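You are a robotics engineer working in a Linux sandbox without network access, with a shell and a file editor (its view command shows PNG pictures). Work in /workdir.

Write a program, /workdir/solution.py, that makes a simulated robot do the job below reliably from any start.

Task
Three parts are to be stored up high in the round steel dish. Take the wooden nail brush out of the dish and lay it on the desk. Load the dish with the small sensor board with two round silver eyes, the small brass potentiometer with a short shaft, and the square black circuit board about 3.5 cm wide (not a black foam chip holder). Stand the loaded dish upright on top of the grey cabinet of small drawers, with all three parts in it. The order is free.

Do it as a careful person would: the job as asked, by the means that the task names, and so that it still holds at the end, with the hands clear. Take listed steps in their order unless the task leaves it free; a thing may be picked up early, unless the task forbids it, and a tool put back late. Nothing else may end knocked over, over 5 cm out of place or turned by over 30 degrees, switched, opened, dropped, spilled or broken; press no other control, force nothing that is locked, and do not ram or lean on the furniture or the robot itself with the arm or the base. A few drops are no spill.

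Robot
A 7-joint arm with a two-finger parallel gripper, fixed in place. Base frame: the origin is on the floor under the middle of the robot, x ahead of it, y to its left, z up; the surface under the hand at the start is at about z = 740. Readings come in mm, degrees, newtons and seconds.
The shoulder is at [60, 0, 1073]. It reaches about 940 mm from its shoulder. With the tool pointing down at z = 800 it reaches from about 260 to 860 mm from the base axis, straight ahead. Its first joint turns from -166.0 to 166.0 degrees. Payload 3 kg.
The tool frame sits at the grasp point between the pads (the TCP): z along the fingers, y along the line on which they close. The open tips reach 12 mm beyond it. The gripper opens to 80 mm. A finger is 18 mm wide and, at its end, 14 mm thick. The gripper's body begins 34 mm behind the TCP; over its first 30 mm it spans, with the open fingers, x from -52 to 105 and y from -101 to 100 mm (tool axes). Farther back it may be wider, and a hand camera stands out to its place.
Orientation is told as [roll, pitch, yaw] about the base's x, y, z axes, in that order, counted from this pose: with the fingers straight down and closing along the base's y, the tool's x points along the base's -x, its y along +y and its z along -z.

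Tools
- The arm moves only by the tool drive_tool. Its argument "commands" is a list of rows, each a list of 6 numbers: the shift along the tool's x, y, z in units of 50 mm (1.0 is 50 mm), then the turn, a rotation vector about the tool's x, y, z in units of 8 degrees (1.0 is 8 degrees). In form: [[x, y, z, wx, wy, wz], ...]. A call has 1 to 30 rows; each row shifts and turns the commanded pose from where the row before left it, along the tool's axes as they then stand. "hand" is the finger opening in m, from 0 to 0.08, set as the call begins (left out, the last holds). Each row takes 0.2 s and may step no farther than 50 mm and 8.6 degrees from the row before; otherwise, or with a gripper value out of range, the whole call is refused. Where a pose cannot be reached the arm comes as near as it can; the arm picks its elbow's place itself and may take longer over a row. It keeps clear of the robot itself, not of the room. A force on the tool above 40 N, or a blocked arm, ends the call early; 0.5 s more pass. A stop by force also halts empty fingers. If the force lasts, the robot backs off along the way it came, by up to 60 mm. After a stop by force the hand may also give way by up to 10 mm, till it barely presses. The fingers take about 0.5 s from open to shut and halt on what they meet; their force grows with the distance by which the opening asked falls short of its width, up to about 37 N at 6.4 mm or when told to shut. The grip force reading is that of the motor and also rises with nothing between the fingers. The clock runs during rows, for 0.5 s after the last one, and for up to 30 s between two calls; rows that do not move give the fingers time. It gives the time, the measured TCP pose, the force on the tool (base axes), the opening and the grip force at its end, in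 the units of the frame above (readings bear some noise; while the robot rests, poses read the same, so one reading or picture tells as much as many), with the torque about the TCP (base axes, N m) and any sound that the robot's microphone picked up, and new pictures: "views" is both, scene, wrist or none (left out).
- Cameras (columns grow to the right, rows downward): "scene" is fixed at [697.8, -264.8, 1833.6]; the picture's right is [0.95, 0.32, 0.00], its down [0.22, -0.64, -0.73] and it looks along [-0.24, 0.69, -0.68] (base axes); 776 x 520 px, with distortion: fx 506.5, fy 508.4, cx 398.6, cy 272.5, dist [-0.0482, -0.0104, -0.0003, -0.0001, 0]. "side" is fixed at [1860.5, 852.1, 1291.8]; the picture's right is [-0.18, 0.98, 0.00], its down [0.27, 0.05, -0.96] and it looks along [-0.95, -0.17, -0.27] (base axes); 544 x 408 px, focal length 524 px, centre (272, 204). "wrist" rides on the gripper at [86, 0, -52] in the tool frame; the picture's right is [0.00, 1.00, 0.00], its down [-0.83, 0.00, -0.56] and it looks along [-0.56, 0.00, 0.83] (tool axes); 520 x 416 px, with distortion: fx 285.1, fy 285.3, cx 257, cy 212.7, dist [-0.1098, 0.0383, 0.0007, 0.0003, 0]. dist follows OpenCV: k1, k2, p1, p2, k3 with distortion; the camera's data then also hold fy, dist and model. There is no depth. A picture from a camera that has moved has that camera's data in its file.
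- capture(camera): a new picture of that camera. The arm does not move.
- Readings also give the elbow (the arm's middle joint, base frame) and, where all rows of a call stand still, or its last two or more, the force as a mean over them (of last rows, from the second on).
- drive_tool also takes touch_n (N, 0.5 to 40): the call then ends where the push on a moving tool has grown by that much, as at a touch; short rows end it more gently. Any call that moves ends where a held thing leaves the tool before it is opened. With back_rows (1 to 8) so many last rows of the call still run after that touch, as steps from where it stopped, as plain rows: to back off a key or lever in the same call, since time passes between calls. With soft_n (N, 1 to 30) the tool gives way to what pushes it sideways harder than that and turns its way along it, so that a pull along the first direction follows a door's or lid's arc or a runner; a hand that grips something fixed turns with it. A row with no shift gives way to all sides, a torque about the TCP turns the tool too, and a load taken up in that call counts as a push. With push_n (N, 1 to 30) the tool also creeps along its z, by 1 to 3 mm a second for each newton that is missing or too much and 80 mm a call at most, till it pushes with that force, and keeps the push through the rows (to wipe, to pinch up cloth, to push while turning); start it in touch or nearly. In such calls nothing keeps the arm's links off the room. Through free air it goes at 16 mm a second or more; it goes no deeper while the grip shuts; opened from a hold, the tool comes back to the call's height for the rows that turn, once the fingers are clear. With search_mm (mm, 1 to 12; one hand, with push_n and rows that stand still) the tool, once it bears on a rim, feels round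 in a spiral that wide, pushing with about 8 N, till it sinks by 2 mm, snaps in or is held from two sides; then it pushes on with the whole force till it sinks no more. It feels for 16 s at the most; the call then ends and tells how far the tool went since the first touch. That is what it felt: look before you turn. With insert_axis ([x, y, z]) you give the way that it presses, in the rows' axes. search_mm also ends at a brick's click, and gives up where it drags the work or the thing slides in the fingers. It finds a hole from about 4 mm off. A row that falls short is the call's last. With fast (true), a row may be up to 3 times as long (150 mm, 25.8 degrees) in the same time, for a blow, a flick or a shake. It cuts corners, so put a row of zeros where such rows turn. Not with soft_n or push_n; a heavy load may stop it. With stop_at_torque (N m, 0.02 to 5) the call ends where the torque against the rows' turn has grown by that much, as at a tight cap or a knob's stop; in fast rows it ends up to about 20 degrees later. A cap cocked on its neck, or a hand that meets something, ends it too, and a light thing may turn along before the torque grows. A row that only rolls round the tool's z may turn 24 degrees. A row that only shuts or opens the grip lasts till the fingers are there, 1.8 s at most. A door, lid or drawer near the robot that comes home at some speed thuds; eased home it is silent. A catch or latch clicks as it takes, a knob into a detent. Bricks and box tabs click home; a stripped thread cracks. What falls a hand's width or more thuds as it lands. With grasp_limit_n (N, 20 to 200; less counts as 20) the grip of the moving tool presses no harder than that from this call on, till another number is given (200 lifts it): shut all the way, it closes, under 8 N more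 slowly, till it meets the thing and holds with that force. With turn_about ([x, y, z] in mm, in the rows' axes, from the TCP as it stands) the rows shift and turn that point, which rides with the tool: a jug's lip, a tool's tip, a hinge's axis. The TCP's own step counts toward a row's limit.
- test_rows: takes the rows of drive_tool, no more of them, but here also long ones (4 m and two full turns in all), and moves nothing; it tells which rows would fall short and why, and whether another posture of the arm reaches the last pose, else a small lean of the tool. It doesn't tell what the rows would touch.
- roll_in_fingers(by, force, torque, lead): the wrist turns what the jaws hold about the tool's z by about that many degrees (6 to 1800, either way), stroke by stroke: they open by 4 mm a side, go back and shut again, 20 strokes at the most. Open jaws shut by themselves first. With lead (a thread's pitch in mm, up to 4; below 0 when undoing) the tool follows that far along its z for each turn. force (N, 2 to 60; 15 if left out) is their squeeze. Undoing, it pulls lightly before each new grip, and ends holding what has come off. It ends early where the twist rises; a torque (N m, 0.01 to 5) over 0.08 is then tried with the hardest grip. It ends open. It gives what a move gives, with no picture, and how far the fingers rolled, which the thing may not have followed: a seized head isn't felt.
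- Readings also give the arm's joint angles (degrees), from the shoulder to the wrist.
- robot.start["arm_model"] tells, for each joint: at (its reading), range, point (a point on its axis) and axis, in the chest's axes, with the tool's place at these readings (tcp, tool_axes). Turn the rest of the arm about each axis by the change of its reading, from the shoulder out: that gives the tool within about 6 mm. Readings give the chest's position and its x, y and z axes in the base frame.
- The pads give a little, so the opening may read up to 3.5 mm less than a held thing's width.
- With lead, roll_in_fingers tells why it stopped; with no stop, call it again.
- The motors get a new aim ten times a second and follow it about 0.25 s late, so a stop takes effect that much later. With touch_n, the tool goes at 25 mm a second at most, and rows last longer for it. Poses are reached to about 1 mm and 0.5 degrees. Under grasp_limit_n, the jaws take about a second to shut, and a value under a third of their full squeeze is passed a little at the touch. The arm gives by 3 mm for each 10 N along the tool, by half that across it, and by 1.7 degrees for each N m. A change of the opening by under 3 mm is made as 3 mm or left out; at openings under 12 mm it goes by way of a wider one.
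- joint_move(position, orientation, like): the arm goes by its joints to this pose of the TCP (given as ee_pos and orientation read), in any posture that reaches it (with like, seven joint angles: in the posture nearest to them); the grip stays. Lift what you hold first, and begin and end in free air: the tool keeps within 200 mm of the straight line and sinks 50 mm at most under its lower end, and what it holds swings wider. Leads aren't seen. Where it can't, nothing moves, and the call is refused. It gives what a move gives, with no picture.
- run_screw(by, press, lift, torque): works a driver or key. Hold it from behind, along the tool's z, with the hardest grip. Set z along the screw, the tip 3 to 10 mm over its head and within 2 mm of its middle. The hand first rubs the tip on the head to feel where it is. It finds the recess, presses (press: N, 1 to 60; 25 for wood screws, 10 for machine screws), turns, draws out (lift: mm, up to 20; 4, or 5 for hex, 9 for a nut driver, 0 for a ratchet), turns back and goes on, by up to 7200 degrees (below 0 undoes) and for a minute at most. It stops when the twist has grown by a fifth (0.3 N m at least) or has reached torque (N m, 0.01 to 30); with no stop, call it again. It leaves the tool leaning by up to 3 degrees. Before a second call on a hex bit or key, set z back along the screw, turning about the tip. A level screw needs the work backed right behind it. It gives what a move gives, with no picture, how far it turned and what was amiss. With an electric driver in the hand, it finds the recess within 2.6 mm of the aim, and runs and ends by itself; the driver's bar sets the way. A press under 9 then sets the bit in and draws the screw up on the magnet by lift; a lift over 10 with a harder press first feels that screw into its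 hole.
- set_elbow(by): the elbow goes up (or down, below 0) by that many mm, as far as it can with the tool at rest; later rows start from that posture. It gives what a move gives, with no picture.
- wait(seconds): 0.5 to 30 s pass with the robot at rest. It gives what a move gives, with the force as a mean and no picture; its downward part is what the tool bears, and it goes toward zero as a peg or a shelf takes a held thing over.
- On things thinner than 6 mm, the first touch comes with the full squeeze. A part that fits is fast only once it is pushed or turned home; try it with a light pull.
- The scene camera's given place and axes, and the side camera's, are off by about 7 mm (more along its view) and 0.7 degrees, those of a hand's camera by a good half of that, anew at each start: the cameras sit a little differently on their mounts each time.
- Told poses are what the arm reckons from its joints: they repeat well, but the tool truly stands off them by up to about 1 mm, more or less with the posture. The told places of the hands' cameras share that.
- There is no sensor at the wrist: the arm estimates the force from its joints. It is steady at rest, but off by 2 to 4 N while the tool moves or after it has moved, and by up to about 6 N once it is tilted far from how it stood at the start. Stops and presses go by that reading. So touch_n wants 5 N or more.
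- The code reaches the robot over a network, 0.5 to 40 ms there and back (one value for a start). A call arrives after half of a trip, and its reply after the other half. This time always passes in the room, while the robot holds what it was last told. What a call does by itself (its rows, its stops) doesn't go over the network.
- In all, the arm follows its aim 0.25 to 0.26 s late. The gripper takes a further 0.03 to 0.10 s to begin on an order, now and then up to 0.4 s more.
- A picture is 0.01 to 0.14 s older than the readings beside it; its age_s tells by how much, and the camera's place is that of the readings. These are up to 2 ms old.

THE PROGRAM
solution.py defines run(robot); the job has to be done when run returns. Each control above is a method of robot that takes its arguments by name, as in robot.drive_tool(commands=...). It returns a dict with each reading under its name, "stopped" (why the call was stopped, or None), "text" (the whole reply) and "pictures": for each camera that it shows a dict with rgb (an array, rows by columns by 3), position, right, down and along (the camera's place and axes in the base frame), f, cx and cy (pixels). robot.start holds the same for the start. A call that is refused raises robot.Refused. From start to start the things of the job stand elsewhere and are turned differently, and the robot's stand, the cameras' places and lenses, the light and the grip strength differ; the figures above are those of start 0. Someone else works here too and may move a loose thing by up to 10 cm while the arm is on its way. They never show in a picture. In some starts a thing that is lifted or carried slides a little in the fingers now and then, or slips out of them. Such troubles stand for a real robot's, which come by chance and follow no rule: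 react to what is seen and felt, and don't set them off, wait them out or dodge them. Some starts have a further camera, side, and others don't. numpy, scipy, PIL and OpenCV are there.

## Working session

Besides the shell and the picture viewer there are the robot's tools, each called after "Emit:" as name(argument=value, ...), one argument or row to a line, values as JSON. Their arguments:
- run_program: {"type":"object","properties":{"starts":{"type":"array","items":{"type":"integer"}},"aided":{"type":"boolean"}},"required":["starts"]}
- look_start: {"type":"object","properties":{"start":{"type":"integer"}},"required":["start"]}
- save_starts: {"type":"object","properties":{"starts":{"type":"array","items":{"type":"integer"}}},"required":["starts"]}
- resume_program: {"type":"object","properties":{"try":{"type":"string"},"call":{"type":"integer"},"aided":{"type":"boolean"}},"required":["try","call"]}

Start 0 reads:
t: 0.0
ee_pos: [160.4, 407.1, 1319.0]
orientation: [0.0, 0.0, 0.0]
ft_force: [0.0, 0.0, 0.0]
ft_torque: [0.0, 0.0, 0.0]
width: 79.9
gripper_force: 0.1
joint angles: [70.6, -21.7, 4.2, 104.6, 1.5, 97.0, 74.6]
elbow: [41.0, -36.1, 1396.9]
chest position: [-0.2, 0.1, 1072.9]
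chest axes: [[1.0, 0.0, 0.0], [0.0, 1.0, 0.0], [0.0, 0.0, 1.0]]
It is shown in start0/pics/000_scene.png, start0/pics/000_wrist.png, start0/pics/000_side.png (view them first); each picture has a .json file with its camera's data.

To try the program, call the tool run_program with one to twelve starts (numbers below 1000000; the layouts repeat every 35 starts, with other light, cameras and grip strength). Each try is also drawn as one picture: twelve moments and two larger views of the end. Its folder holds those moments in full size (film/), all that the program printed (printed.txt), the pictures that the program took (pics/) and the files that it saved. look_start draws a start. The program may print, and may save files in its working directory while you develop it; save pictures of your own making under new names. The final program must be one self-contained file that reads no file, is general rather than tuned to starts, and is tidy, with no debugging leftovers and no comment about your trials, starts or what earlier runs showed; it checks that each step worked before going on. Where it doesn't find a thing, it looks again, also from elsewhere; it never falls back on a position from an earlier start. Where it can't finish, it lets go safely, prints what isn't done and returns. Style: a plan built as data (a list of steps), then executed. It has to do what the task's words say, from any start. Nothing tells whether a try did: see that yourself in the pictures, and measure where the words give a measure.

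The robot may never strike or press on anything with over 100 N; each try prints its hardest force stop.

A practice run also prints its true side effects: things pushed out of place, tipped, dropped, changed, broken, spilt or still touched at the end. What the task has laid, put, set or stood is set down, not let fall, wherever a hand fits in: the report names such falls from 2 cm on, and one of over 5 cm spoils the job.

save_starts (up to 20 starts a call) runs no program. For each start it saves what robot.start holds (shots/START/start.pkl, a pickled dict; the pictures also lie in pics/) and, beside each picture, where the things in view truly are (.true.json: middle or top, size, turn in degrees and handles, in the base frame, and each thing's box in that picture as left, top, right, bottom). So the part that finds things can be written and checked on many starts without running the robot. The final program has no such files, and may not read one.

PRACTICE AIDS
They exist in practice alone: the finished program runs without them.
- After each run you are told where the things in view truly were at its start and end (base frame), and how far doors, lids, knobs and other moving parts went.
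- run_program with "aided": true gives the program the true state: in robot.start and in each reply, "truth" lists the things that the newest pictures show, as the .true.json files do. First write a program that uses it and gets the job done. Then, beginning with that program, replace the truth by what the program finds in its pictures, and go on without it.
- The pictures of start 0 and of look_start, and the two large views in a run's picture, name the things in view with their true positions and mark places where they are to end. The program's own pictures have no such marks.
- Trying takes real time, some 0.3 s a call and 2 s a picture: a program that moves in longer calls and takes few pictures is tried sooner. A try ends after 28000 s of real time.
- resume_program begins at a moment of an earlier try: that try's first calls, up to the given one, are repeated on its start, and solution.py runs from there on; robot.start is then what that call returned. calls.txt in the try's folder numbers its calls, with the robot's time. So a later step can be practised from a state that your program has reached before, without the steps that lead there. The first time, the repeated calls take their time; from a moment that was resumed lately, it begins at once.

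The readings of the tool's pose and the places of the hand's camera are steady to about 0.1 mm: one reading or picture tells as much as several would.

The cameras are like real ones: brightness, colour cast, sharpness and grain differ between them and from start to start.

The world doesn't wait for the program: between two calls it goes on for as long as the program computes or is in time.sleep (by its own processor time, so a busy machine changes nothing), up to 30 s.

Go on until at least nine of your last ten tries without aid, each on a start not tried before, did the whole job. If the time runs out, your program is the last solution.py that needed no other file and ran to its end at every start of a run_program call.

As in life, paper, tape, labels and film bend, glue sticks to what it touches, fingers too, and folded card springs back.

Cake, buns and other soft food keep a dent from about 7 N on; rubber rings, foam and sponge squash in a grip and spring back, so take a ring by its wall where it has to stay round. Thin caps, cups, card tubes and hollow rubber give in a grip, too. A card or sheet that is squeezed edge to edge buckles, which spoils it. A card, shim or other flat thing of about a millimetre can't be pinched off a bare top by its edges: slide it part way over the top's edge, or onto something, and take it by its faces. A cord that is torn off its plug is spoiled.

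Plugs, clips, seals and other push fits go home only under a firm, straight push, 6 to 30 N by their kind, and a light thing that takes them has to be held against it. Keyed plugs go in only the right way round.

```bash
cd /workdir; ls -laR . | head -50; cat start0/pics/*.json; nproc; free -g; python3 -c "import cv2, scipy, numpy, sys; print(cv2.__version__, scipy.__version__, numpy.__version__, sys.version)"; pip list 2>/dev/null
```

```text
.:
total 16
drwxr-xr-x  4 agent agent 4096 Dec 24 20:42 .
drwxr-xr-x 22 root  root  4096 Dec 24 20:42 ..
drwxr-xr-x  2 agent agent 4096 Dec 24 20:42 pics
drwxr-xr-x  3 agent agent 4096 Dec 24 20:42 start0

./pics:
total 8
drwxr-xr-x 2 agent agent 4096 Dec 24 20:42 .
drwxr-xr-x 4 agent agent 4096 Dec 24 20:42 ..

./start0:
total 12
drwxr-xr-x 3 agent agent 4096 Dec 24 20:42 .
drwxr-xr-x 4 agent agent 4096 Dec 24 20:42 ..
drwxr-xr-x 2 agent agent 4096 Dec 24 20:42 pics

./start0/pics:
total 1332
drwxr-xr-x 2 agent agent   4096 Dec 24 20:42 .
drwxr-xr-x 3 agent agent   4096 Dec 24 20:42 ..
-rw-r--r-- 1 agent agent    276 Jan  1  1970 000_scene.json
-rw-r--r-- 1 agent agent 644292 Jan  1  1970 000_scene.png
-rw-r--r-- 1 agent agent    197 Jan  1  1970 000_side.json
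-rw-r--r-- 1 agent agent 348833 Jan  1  1970 000_side.png
-rw-r--r-- 1 agent agent    271 Jan  1  1970 000_wrist.json
-rw-r--r-- 1 agent agent 343279 Jan  1  1970 000_wrist.png
{"position": [697.8, -264.8, 1833.6], "right": [0.9467, 0.322, 0.0], "down": [0.2192, -0.6446, -0.7324], "along": [-0.2358, 0.6934, -0.6809], "f": 506.5, "cx": 398.6, "cy": 272.5, "fy": 508.4, "dist": [-0.0482, -0.0104, -0.0003, -0.0001, 0], "model": "radial", "age_s": 0.085}{"position": [1860.5, 852.1, 1291.8], "right": [-0.1816, 0.9834, 0.0], "down": [0.2688, 0.0496, -0.9619], "along": [-0.9459, -0.1747, -0.2733], "f": 524.2, "cx": 272.0, "cy": 204.0, "age_s": 0.104}{"position": [73.4, 406.9, 1371.1], "right": [-0.0006, 1.0, -0.002], "down": [0.8267, 0.0016, 0.5627], "along": [0.5627, -0.0014, -0.8267], "f": 285.1, "cx": 257.0, "cy": 212.7, "fy": 285.3, "dist": [-0.1098, 0.0383, 0.0007, 0.0003, 0], "model": "radial", "age_s": 0.017}2
               total        used        free      shared  buff/cache   available
Mem:               3           0           3           0           0           3
Swap:              0           0           0
4.12.0 1.16.1 2.3.5 3.13.15 (main, Aug  5 2026, 12:25:43) [GCC 15.3.0]
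```

View /workdir/start0/pics/000_scene.png

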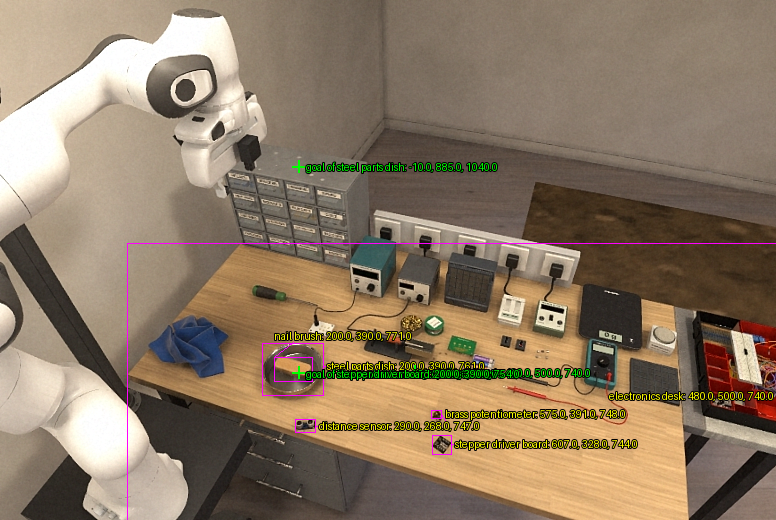

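View /workdir/start0/pics/000_wrist.png

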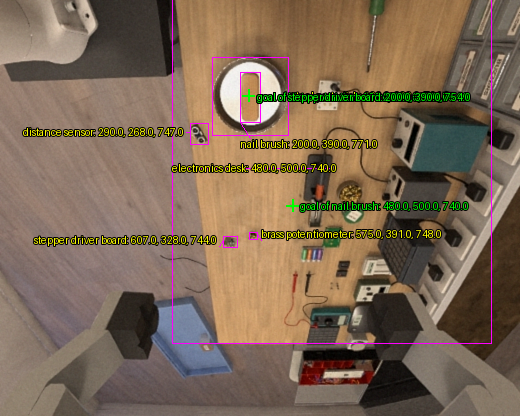

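View /workdir/start0/pics/000_side.png

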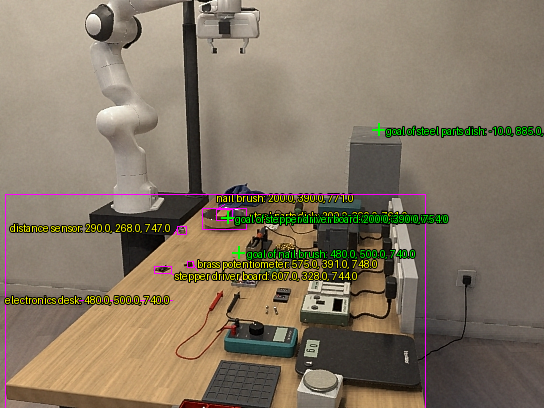

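Emit:
save_starts(
  starts=[0,1,2,3,4,5,6,7,8,9,10,11,12,13,14,15,16,17,18,19],
)

```text
shots/0: start.pkl, pics/000_scene.true.json, pics/000_wrist.true.json, pics/000_side.true.json
shots/1: start.pkl, pics/000_scene.true.json, pics/000_wrist.true.json, pics/000_side.true.json
shots/2: start.pkl, pics/000_scene.true.json, pics/000_wrist.true.json, pics/000_side.true.json
shots/3: start.pkl, pics/000_scene.true.json, pics/000_wrist.true.json, pics/000_side.true.json
shots/4: start.pkl, pics/000_scene.true.json, pics/000_wrist.true.json, pics/000_side.true.json
shots/5: start.pkl, pics/000_scene.true.json, pics/000_wrist.true.json, pics/000_side.true.json
shots/6: start.pkl, pics/000_scene.true.json, pics/000_wrist.true.json, pics/000_side.true.json
shots/7: start.pkl, pics/000_scene.true.json, pics/000_wrist.true.json, pics/000_side.true.json
shots/8: start.pkl, pics/000_scene.true.json, pics/000_wrist.true.json, pics/000_side.true.json
shots/9: start.pkl, pics/000_scene.true.json, pics/000_wrist.true.json, pics/000_side.true.json
shots/10: start.pkl, pics/000_scene.true.json, pics/000_wrist.true.json, pics/000_side.true.json
shots/11: start.pkl, pics/000_scene.true.json, pics/000_wrist.true.json, pics/000_side.true.json
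shots/12: start.pkl, pics/000_scene.true.json, pics/000_wrist.true.json, pics/000_side.true.json
shots/13: start.pkl, pics/000_scene.true.json, pics/000_wrist.true.json, pics/000_side.true.json
shots/14: start.pkl, pics/000_scene.true.json, pics/000_wrist.true.json, pics/000_side.true.json
shots/15: start.pkl, pics/000_scene.true.json, pics/000_wrist.true.json, pics/000_side.true.json
shots/16: start.pkl, pics/000_scene.true.json, pics/000_wrist.true.json, pics/000_side.true.json
shots/17: start.pkl, pics/000_scene.true.json, pics/000_wrist.true.json, pics/000_side.true.json
shots/18: start.pkl, pics/000_scene.true.json, pics/000_wrist.true.json, pics/000_side.true.json
shots/19: start.pkl, pics/000_scene.true.json, pics/000_wrist.true.json, pics/000_side.true.json
```

Emit:
save_starts(
  starts=[20,21,22,23,24,25,26,27,28,29,30,31,32,33,34,35,36,37,38,39],
)

```text
shots/20: start.pkl, pics/000_scene.true.json, pics/000_wrist.true.json, pics/000_side.true.json
shots/21: start.pkl, pics/000_scene.true.json, pics/000_wrist.true.json, pics/000_side.true.json
shots/22: start.pkl, pics/000_scene.true.json, pics/000_wrist.true.json, pics/000_side.true.json
shots/23: start.pkl, pics/000_scene.true.json, pics/000_wrist.true.json, pics/000_side.true.json
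shots/24: start.pkl, pics/000_scene.true.json, pics/000_wrist.true.json, pics/000_side.true.json
shots/25: start.pkl, pics/000_scene.true.json, pics/000_wrist.true.json, pics/000_side.true.json
shots/26: start.pkl, pics/000_scene.true.json, pics/000_wrist.true.json, pics/000_side.true.json
shots/27: start.pkl, pics/000_scene.true.json, pics/000_wrist.true.json, pics/000_side.true.json
shots/28: start.pkl, pics/000_scene.true.json, pics/000_wrist.true.json, pics/000_side.true.json
shots/29: start.pkl, pics/000_scene.true.json, pics/000_wrist.true.json, pics/000_side.true.json
shots/30: start.pkl, pics/000_scene.true.json, pics/000_wrist.true.json, pics/000_side.true.json
shots/31: start.pkl, pics/000_scene.true.json, pics/000_wrist.true.json, pics/000_side.true.json
shots/32: start.pkl, pics/000_scene.true.json, pics/000_wrist.true.json, pics/000_side.true.json
shots/33: start.pkl, pics/000_scene.true.json, pics/000_wrist.true.json, pics/000_side.true.json
shots/34: start.pkl, pics/000_scene.true.json, pics/000_wrist.true.json, pics/000_side.true.json
shots/35: start.pkl, pics/000_scene.true.json, pics/000_wrist.true.json, pics/000_side.true.json
shots/36: start.pkl, pics/000_scene.true.json, pics/000_wrist.true.json, pics/000_side.true.json
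shots/37: start.pkl, pics/000_scene.true.json, pics/000_wrist.true.json, pics/000_side.true.json
shots/38: start.pkl, pics/000_scene.true.json, pics/000_wrist.true.json, pics/000_side.true.json
shots/39: start.pkl, pics/000_scene.true.json, pics/000_wrist.true.json, pics/000_side.true.json
```

```bash
cd /workdir; ls -R shots/0; cat shots/0/pics/*.true.json; python3 -c "
import pickle
d=pickle.load(open('shots/0/start.pkl','rb'))
for k,v in d.items():
    if k=='pictures':
        for c,p in v.items(): print(c,{a:(b if a!='rgb' else b.shape) for a,b in p.items()})
    else: print(k,repr(v))
"
```

```text
shots/0:
pics
start.pkl

shots/0/pics:
000_scene.json
000_scene.png
000_scene.true.json
000_side.json
000_side.png
000_side.true.json
000_wrist.json
000_wrist.png
000_wrist.true.json
{"time_s": 0.0, "things": [{"name": "nail brush", "centre": [200.0, 390.0, 771.0], "size": [95.0, 36.0, 34.0], "yaw": 0.0, "tilt": 0, "foot_top_z": [754.0, 788.0], "box": [274, 357, 312, 381]}, {"name": "electronics desk", "top": [480.0, 500.0, 740.0], "size": [1100.0, 440.0], "yaw": 0.0, "box": [127, 243, 788, 554]}, {"name": "distance sensor", "centre": [290.0, 268.0, 747.0], "size": [45.0, 27.0, 14.0], "yaw": 26.0, "tilt": 2, "foot_top_z": [739.0, 754.0], "box": [295, 419, 315, 432]}, {"name": "parts dish", "top": [200.0, 390.0, 754.0], "size": [94.0, 94.0], "yaw": 0.0}, {"name": "brass potentiometer", "centre": [575.0, 391.0, 748.0], "size": [15.0, 26.0, 17.0], "yaw": -44.0, "tilt": 4, "foot_top_z": [739.0, 757.0], "box": [431, 410, 441, 418]}, {"name": "stepper driver board", "centre": [607.0, 328.0, 744.0], "size": [32.0, 34.0, 9.0], "yaw": 161.0, "tilt": 0, "foot_top_z": [740.0, 749.0], "box": [432, 435, 451, 454]}, {"name": "steel parts dish", "centre": [200.0, 390.0, 761.0], "size":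 [150.0, 146.0, 42.0], "yaw": 0.0, "tilt": 0, "foot_top_z": [740.0, 782.0], "box": [262, 343, 323, 395]}, {"name": "small parts cabinet top", "top": [-10.0, 885.0, 1040.0], "size": [388.0, 148.0], "yaw": 0.0}]}{"time_s": 0.0, "things": [{"name": "nail brush", "centre": [200.0, 390.0, 771.0], "size": [95.0, 36.0, 34.0], "yaw": 0.0, "tilt": 0, "foot_top_z": [754.0, 788.0], "box": [216, 209, 232, 220]}, {"name": "electronics desk", "top": [480.0, 500.0, 740.0], "size": [1100.0, 440.0], "yaw": 0.0, "box": [5, 194, 425, 408]}, {"name": "distance sensor", "centre": [290.0, 268.0, 747.0], "size": [45.0, 27.0, 14.0], "yaw": 26.0, "tilt": 2, "foot_top_z": [739.0, 754.0], "box": [177, 226, 186, 234]}, {"name": "parts dish", "top": [200.0, 390.0, 754.0], "size": [94.0, 94.0], "yaw": 0.0}, {"name": "brass potentiometer", "centre": [575.0, 391.0, 748.0], "size": [15.0, 26.0, 17.0], "yaw": -44.0, "tilt": 4, "foot_top_z": [739.0, 757.0], "box": [187, 261, 193, 267]}, {"name": "stepper driver board", "centre": [607.0, 328.0, 744.0], "size": [32.0, 34.0, 9.0], "yaw": 161.0, "tilt": 0, "foot_top_z": [740.0, 749.0], "box": [154, 266, 171, 273]}, {"name": "steel parts dish", "centre": [200.0, 390.0, 761.0], "size": [150.0, 146.0, 42.0], "yaw": 0.0, "tilt": 0, "foot_top_z": [740.0, 782.0], "box": [202, 208, 246, 229]}, {"name": "small parts cabinet top", "top": [-10.0, 885.0, 1040.0], "size": [388.0, 148.0], "yaw": 0.0}]}{"time_s": 0.0, "things": [{"name": "nail brush", "centre": [200.0, 390.0, 771.0], "size": [95.0, 36.0, 34.0], "yaw": 0.0, "tilt": 0, "foot_top_z": [754.0, 788.0], "box": [240, 72, 260, 122]}, {"name": "electronics desk", "top": [480.0, 500.0, 740.0], "size": [1100.0, 440.0], "yaw": 0.0, "box": [172, -6, 491, 343]}, {"name": "distance sensor", "centre": [290.0, 268.0, 747.0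], "size": [45.0, 27.0, 14.0], "yaw": 26.0, "tilt": 2, "foot_top_z": [739.0, 754.0], "box": [190, 123, 208, 144]}, {"name": "parts dish", "top": [200.0, 390.0, 754.0], "size": [94.0, 94.0], "yaw": 0.0}, {"name": "brass potentiometer", "centre": [575.0, 391.0, 748.0], "size": [15.0, 26.0, 17.0], "yaw": -44.0, "tilt": 4, "foot_top_z": [739.0, 757.0], "box": [249, 232, 257, 239]}, {"name": "stepper driver board", "centre": [607.0, 328.0, 744.0], "size": [32.0, 34.0, 9.0], "yaw": 161.0, "tilt": 0, "foot_top_z": [740.0, 749.0], "box": [223, 236, 237, 247]}, {"name": "steel parts dish", "centre": [200.0, 390.0, 761.0], "size": [150.0, 146.0, 42.0], "yaw": 0.0, "tilt": 0, "foot_top_z": [740.0, 782.0], "box": [212, 57, 288, 135]}, {"name": "small parts cabinet top", "top": [-10.0, 885.0, 1040.0], "size": [388.0, 148.0], "yaw": 0.0}]}stopped None
text 't: 0.0\nee_pos: [160.4, 407.1, 1319.0]\norientation: [0.0, 0.0, 0.0]\nft_force: [0.0, 0.0, 0.0]\nft_torque: [0.0, 0.0, 0.0]\nwidth: 79.9\ngripper_force: 0.1\njoint angles: [70.6, -21.7, 4.2, 104.6, 1.5, 97.0, 74.6]\nelbow: [41.0, -36.1, 1396.9]\nchest position: [-0.2, 0.1, 1072.9]\nchest axes: [[1.0, 0.0, 0.0], [0.0, 1.0, 0.0], [0.0, 0.0, 1.0]]'
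t 0.0
ee_pos [160.4, 407.1, 1319.0]
orientation [0.0, 0.0, 0.0]
ft_force [0.0, 0.0, 0.0]
ft_torque [0.0, 0.0, 0.0]
width 79.9
gripper_force 0.1
joint angles [70.6, -21.7, 4.2, 104.6, 1.5, 97.0, 74.6]
elbow [41.0, -36.1, 1396.9]
chest position [-0.2, 0.1, 1072.9]
chest axes [[1.0, 0.0, 0.0], [0.0, 1.0, 0.0], [0.0, 0.0, 1.0]]
scene {'position': array([ 697.8, -264.8, 1833.6]), 'right': array([0.9467, 0.322 , 0.    ]), 'down': array([ 0.2192, -0.6446, -0.7324]), 'along': array([-0.2358,  0.6934, -0.6809]), 'f': 506.5, 'cx': 398.6, 'cy': 272.5, 'fy': 508.4, 'dist': array([-0.0482, -0.0104, -0.0003, -0.0001,  0.    ]), 'model': 'radial', 'age_s': 0.085, 'rgb': (520, 776, 3)}
wrist {'position': array([  73.4,  406.9, 1371.1]), 'right': array([-6.e-04,  1.e+00, -2.e-03]), 'down': array([0.8267, 0.0016, 0.5627]), 'along': array([ 0.5627, -0.0014, -0.8267]), 'f': 285.1, 'cx': 257.0, 'cy': 212.7, 'fy': 285.3, 'dist': array([-0.1098,  0.0383,  0.0007,  0.0003,  0.    ]), 'model': 'radial', 'age_s': 0.017, 'rgb': (416, 520, 3)}
side {'position': array([1860.5,  852.1, 1291.8]), 'right': array([-0.1816,  0.9834,  0.    ]), 'down': array([ 0.2688,  0.0496, -0.9619]), 'along': array([-0.9459, -0.1747, -0.2733]), 'f': 524.2, 'cx': 272.0, 'cy': 204.0, 'age_s': 0.104, 'rgb': (408, 544, 3)}
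arm_model {'at': [70.57, -21.71, 4.19, 104.6, 1.55, 97.04, 74.64], 'range': [[-164.0, 164.0], [-99.0, 99.0], [-164.0, 164.0], [6.0, 174.0], [-164.0, 164.0], [-33.0, 179.0], [-209.0, 119.0]], 'point': [[60.0, 0.0, 0.0], [60.0, 0.0, 0.0], [21.1, -110.2, 293.6], [40.9, -36.1, 324.0], [136.9, 322.2, 453.0], [136.9, 322.2, 453.0], [160.2, 407.1, 346.0]], 'axis': [[0.0, 0.0, 1.0], [-0.943, 0.3327, 0.0], [-0.1231, -0.3488, 0.9291], [-0.9631, 0.2679, -0.027], [0.2627, 0.957, 0.1227], [-0.9643, 0.2648, -0.0002], [0.0002, 0.0001, -1.0]], 'slides': [False, False, False, False, False, False, False], 'tcp': [160.3, 407.1, 246.0], 'tool_axes': [[-1.0, -0.0001, -0.0002], [-0.0001, 1.0, 0.0001], [0.0002, 0.0001, -1.0]]}
```

```bash
cd /workdir; cat > tab.py <<'E'
import json,pickle,glob,numpy as np
for s in range(40):
    d=pickle.load(open(f'shots/{s}/start.pkl','rb'))
    T={}
    for f in glob.glob(f'shots/{s}/pics/*.true.json'):
        for t in json.load(open(f))['things']: T[t['name']]=t
    print(s,'ee',d['ee_pos'],d['orientation'],'chest',d['chest position'],list(d['pictures']), 'scene',d['pictures']['scene']['position'], d['pictures']['scene']['rgb'].shape, d['pictures']['wrist']['rgb'].shape)
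    for n,t in T.items():
        print('    ',n,t.get('centre',t.get('top')),t['size'],t['yaw'],t.get('tilt'),t.get('foot_top_z'))
E
python3 tab.py | head -130
```

```text
0 ee [160.4, 407.1, 1319.0] [0.0, 0.0, 0.0] chest [-0.2, 0.1, 1072.9] ['scene', 'wrist', 'side'] scene [ 697.8 -264.8 1833.6] (520, 776, 3) (416, 520, 3)
     nail brush [200.0, 390.0, 771.0] [95.0, 36.0, 34.0] 0.0 0 [754.0, 788.0]
     electronics desk [480.0, 500.0, 740.0] [1100.0, 440.0] 0.0 None None
     distance sensor [290.0, 268.0, 747.0] [45.0, 27.0, 14.0] 26.0 2 [739.0, 754.0]
     parts dish [200.0, 390.0, 754.0] [94.0, 94.0] 0.0 None None
     brass potentiometer [575.0, 391.0, 748.0] [15.0, 26.0, 17.0] -44.0 4 [739.0, 757.0]
     stepper driver board [607.0, 328.0, 744.0] [32.0, 34.0, 9.0] 161.0 0 [740.0, 749.0]
     steel parts dish [200.0, 390.0, 761.0] [150.0, 146.0, 42.0] 0.0 0 [740.0, 782.0]
     small parts cabinet top [-10.0, 885.0, 1040.0] [388.0, 148.0] 0.0 None None
1 ee [24.3, 500.2, 1268.2] [0.0, 0.0, 0.1] chest [-0.1, -0.2, 1073.1] ['scene', 'wrist', 'side'] scene [ 726.3 -193.2 1908.3] (520, 776, 3) (416, 520, 3)
     nail brush [300.0, 390.0, 771.0] [95.0, 36.0, 34.0] 0.0 0 [754.0, 788.0]
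     electronics desk [580.0, 500.0, 740.0] [1100.0, 440.0] 0.0 None None
     distance sensor [666.0, 476.0, 747.0] [45.0, 27.0, 14.0] -117.0 2 [739.0, 754.0]
     parts dish [300.0, 390.0, 754.0] [94.0, 94.0] 0.0 None None
     brass potentiometer [475.0, 293.0, 748.0] [15.0, 26.0, 17.0] 39.0 4 [739.0, 757.0]
     stepper driver board [830.0, 328.0, 744.0] [32.0, 34.0, 9.0] -173.0 0 [740.0, 749.0]
     steel parts dish [300.0, 390.0, 761.0] [150.0, 146.0, 42.0] 0.0 0 [740.0, 782.0]
     small parts cabinet top [90.0, 885.0, 1040.0] [388.0, 148.0] 0.0 None None
     brass spacer [70.0, 830.0, 978.0] [9.0, 8.0, 14.0] -6.0 0 [971.0, 985.0]
     spare relay [-27.0, 831.0, 978.0] [19.0, 19.0, 15.0] -6.0 0 [971.0, 986.0]
     trimmer [111.0, 832.0, 975.0] [10.0, 16.0, 8.0] -10.0 0 [971.0, 979.0]
2 ee [364.0, 178.9, 1273.5] [0.0, 0.0, 0.0] chest [-0.0, 0.0, 1073.0] ['scene', 'wrist', 'side'] scene [1219.7  -96.  1696.5] (520, 776, 3) (416, 520, 3)
     nail brush [300.0, 390.0, 771.0] [95.0, 36.0, 34.0] 0.0 0 [754.0, 788.0]
     electronics desk [580.0, 500.0, 740.0] [1100.0, 440.0] 0.0 None None
     distance sensor [635.0, 316.0, 747.0] [45.0, 27.0, 14.0] -85.0 2 [739.0, 754.0]
     parts dish [300.0, 390.0, 754.0] [94.0, 94.0] 0.0 None None
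     brass potentiometer [676.0, 289.0, 748.0] [15.0, 26.0, 17.0] -42.0 4 [739.0, 757.0]
     stepper driver board [696.0, 496.0, 744.0] [32.0, 34.0, 9.0] 168.0 0 [740.0, 749.0]
     steel parts dish [300.0, 390.0, 761.0] [150.0, 146.0, 42.0] 0.0 0 [740.0, 782.0]
     small parts cabinet top [90.0, 885.0, 1040.0] [388.0, 148.0] 0.0 None None
3 ee [91.2, 364.4, 1276.6] [0.0, 0.0, 0.0] chest [0.0, 0.1, 1073.0] ['scene', 'wrist', 'side'] scene [-393.7 1298.2 2048.6] (520, 776, 3) (416, 520, 3)
     nail brush [200.0, 390.0, 771.0] [95.0, 36.0, 34.0] 0.0 0 [754.0, 788.0]
     electronics desk [480.0, 500.0, 740.0] [1100.0, 440.0] 0.0 None None
     distance sensor [455.0, 304.0, 747.0] [45.0, 27.0, 14.0] 18.0 2 [739.0, 754.0]
     parts dish [200.0, 390.0, 754.0] [94.0, 94.0] 0.0 None None
     brass potentiometer [493.0, 401.0, 748.0] [15.0, 26.0, 17.0] -42.0 4 [739.0, 757.0]
     stepper driver board [732.0, 385.0, 744.0] [32.0, 34.0, 9.0] 53.0 0 [740.0, 749.0]
     steel parts dish [200.0, 390.0, 761.0] [150.0, 146.0, 42.0] 0.0 0 [740.0, 782.0]
     small parts cabinet top [-10.0, 885.0, 1040.0] [388.0, 148.0] 0.0 None None
4 ee [217.3, -389.1, 1266.7] [0.0, 0.0, 0.0] chest [-0.1, -0.1, 1073.2] ['scene', 'wrist', 'side'] scene [1222.6  148.7 1719.9] (520, 776, 3) (416, 520, 3)
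     nail brush [340.0, -200.0, 771.0] [95.0, 36.0, 34.0] -90.0 0 [754.0, 788.0]
     electronics desk [450.0, -480.0, 740.0] [1100.0, 440.0] -90.0 None None
     distance sensor [255.0, -520.0, 747.0] [45.0, 27.0, 14.0] -116.0 2 [739.0, 754.0]
     parts dish [340.0, -200.0, 754.0] [94.0, 94.0] -90.0 None None
     brass potentiometer [346.0, -405.0, 748.0] [15.0, 26.0, 17.0] -52.0 4 [739.0, 757.0]
     stepper driver board [229.0, -633.0, 744.0] [32.0, 34.0, 9.0] 40.0 0 [740.0, 749.0]
     steel parts dish [340.0, -200.0, 761.0] [150.0, 146.0, 42.0] -90.0 0 [740.0, 782.0]
     small parts cabinet top [835.0, 10.0, 1040.0] [388.0, 148.0] -90.0 None None
5 ee [45.6, 393.4, 1323.6] [0.1, 0.0, 0.0] chest [0.2, 0.2, 1072.9] ['scene', 'wrist', 'side'] scene [ 430.6 1455.8 1723.8] (520, 776, 3) (416, 520, 3)
     nail brush [250.0, 390.0, 771.0] [95.0, 36.0, 34.0] 0.0 0 [754.0, 788.0]
     electronics desk [530.0, 500.0, 740.0] [1100.0, 440.0] 0.0 None None
     distance sensor [683.0, 419.0, 747.0] [45.0, 27.0, 14.0] 122.0 2 [739.0, 754.0]
     parts dish [250.0, 390.0, 754.0] [94.0, 94.0] 0.0 None None
     brass potentiometer [361.0, 388.0, 748.0] [15.0, 26.0, 17.0] 123.0 4 [739.0, 757.0]
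     stepper driver board [598.0, 481.0, 744.0] [32.0, 34.0, 9.0] -173.0 0 [740.0, 749.0]
     steel parts dish [250.0, 390.0, 761.0] [150.0, 146.0, 42.0] 0.0 0 [740.0, 782.0]
     small parts cabinet top [40.0, 885.0, 1040.0] [388.0, 148.0] 0.0 None None
6 ee [182.6, -454.0, 1275.5] [0.0, 0.0, 0.0] chest [-0.0, -0.1, 1072.9] ['scene', 'wrist', 'side'] scene [ 786.9  337.3 1920.5] (520, 776, 3) (416, 520, 3)
     nail brush [390.0, -150.0, 771.0] [95.0, 36.0, 34.0] -90.0 0 [754.0, 788.0]
     electronics desk [500.0, -430.0, 740.0] [1100.0, 440.0] -90.0 None None
     distance sensor [451.0, -470.0, 747.0] [45.0, 27.0, 14.0] 140.0 2 [739.0, 754.0]
     parts dish [390.0, -150.0, 754.0] [94.0, 94.0] -90.0 None None
     brass potentiometer [327.0, -483.0, 748.0] [15.0, 26.0, 17.0] 139.0 4 [739.0, 757.0]
     stepper driver board [400.0, -288.0, 744.0] [32.0, 34.0, 9.0] -14.0 0 [740.0, 749.0]
     steel parts dish [390.0, -150.0, 761.0] [150.0, 146.0, 42.0] -90.0 0 [740.0, 782.0]
     small parts cabinet top [885.0, 60.0, 1040.0] [388.0, 148.0] -90.0 None None
7 ee [459.3, -168.3, 1227.9] [0.0, 0.0, 0.0] chest [0.1, 0.0, 1073.0] ['scene', 'wrist', 'side'] scene [1409.4  -39.8 1639.9] (520, 776, 3) (416, 520, 3)
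     nail brush [340.0, -150.0, 771.0] [95.0, 36.0, 34.0] -90.0 0 [754.0, 788.0]
     electronics desk [450.0, -430.0, 740.0] [1100.0, 440.0] -90.0 None None
     distance sensor [356.0, -376.0, 747.0] [45.0, 27.0, 14.0] -93.0 2 [739.0, 754.0]
     parts dish [340.0, -150.0, 754.0] [94.0, 94.0] -90.0 None None
     brass potentiometer [449.0, -196.0, 748.0] [15.0, 26.0, 17.0] 2.0 4 [739.0, 757.0]
     stepper driver board [246.0, -381.0, 744.0] [32.0, 34.0, 9.0] 51.0 0 [740.0, 749.0]
     steel parts dish [340.0, -150.0, 761.0] [150.0, 146.0, 42.0] -90.0 0 [740.0, 782.0]
     small parts cabinet top [835.0, 60.0, 1040.0] [388.0, 148.0] -90.0 None None
     trimmer [782.0, -17.0, 975.0] [10.0, 16.0, 8.0] -93.0 0 [971.0, 979.0]Traceback (most recent call last):
  File "/workdir/tab.py", line 9, in <module>
    print('    ',n,t.get('centre',t.get('top')),t['size'],t['yaw'],t.get('tilt'),t.get('foot_top_z'))
                                                ~^^^^^^^^
KeyError: 'size'
```

```bash
cd /workdir; mkdir -p v; cat > mont.py <<'E'
import cv2,numpy as np,sys
def mont(files,cols,out,scale=1.0,labels=None):
    ims=[cv2.imread(f) if isinstance(f,str) else f for f in files]
    h=max(i.shape[0] for i in ims);w=max(i.shape[1] for i in ims)
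    rows=(len(ims)+cols-1)//cols
    M=np.zeros((rows*h,cols*w,3),np.uint8)
    for k,i in enumerate(ims):
        i=i.copy()
        cv2.putText(i,str(labels[k] if labels else k),(5,20),0,0.7,(0,255,255),2)
        M[k//cols*h:k//cols*h+i.shape[0],k%cols*w:k%cols*w+i.shape[1]]=i
    if scale!=1: M=cv2.resize(M,None,fx=scale,fy=scale,interpolation=cv2.INTER_AREA if scale<1 else cv2.INTER_CUBIC)
    cv2.imwrite(out,M)
if __name__=='__main__':
    mont([f'shots/{s}/pics/000_scene.png' for s in range(1,7)],2,'v/a.png',labels=list(range(1,7)))
    mont([f'shots/{s}/pics/000_wrist.png' for s in range(1,13)],4,'v/b.png',labels=list(range(1,13)))
E
python3 mont.py
```

```text
(no output)
```

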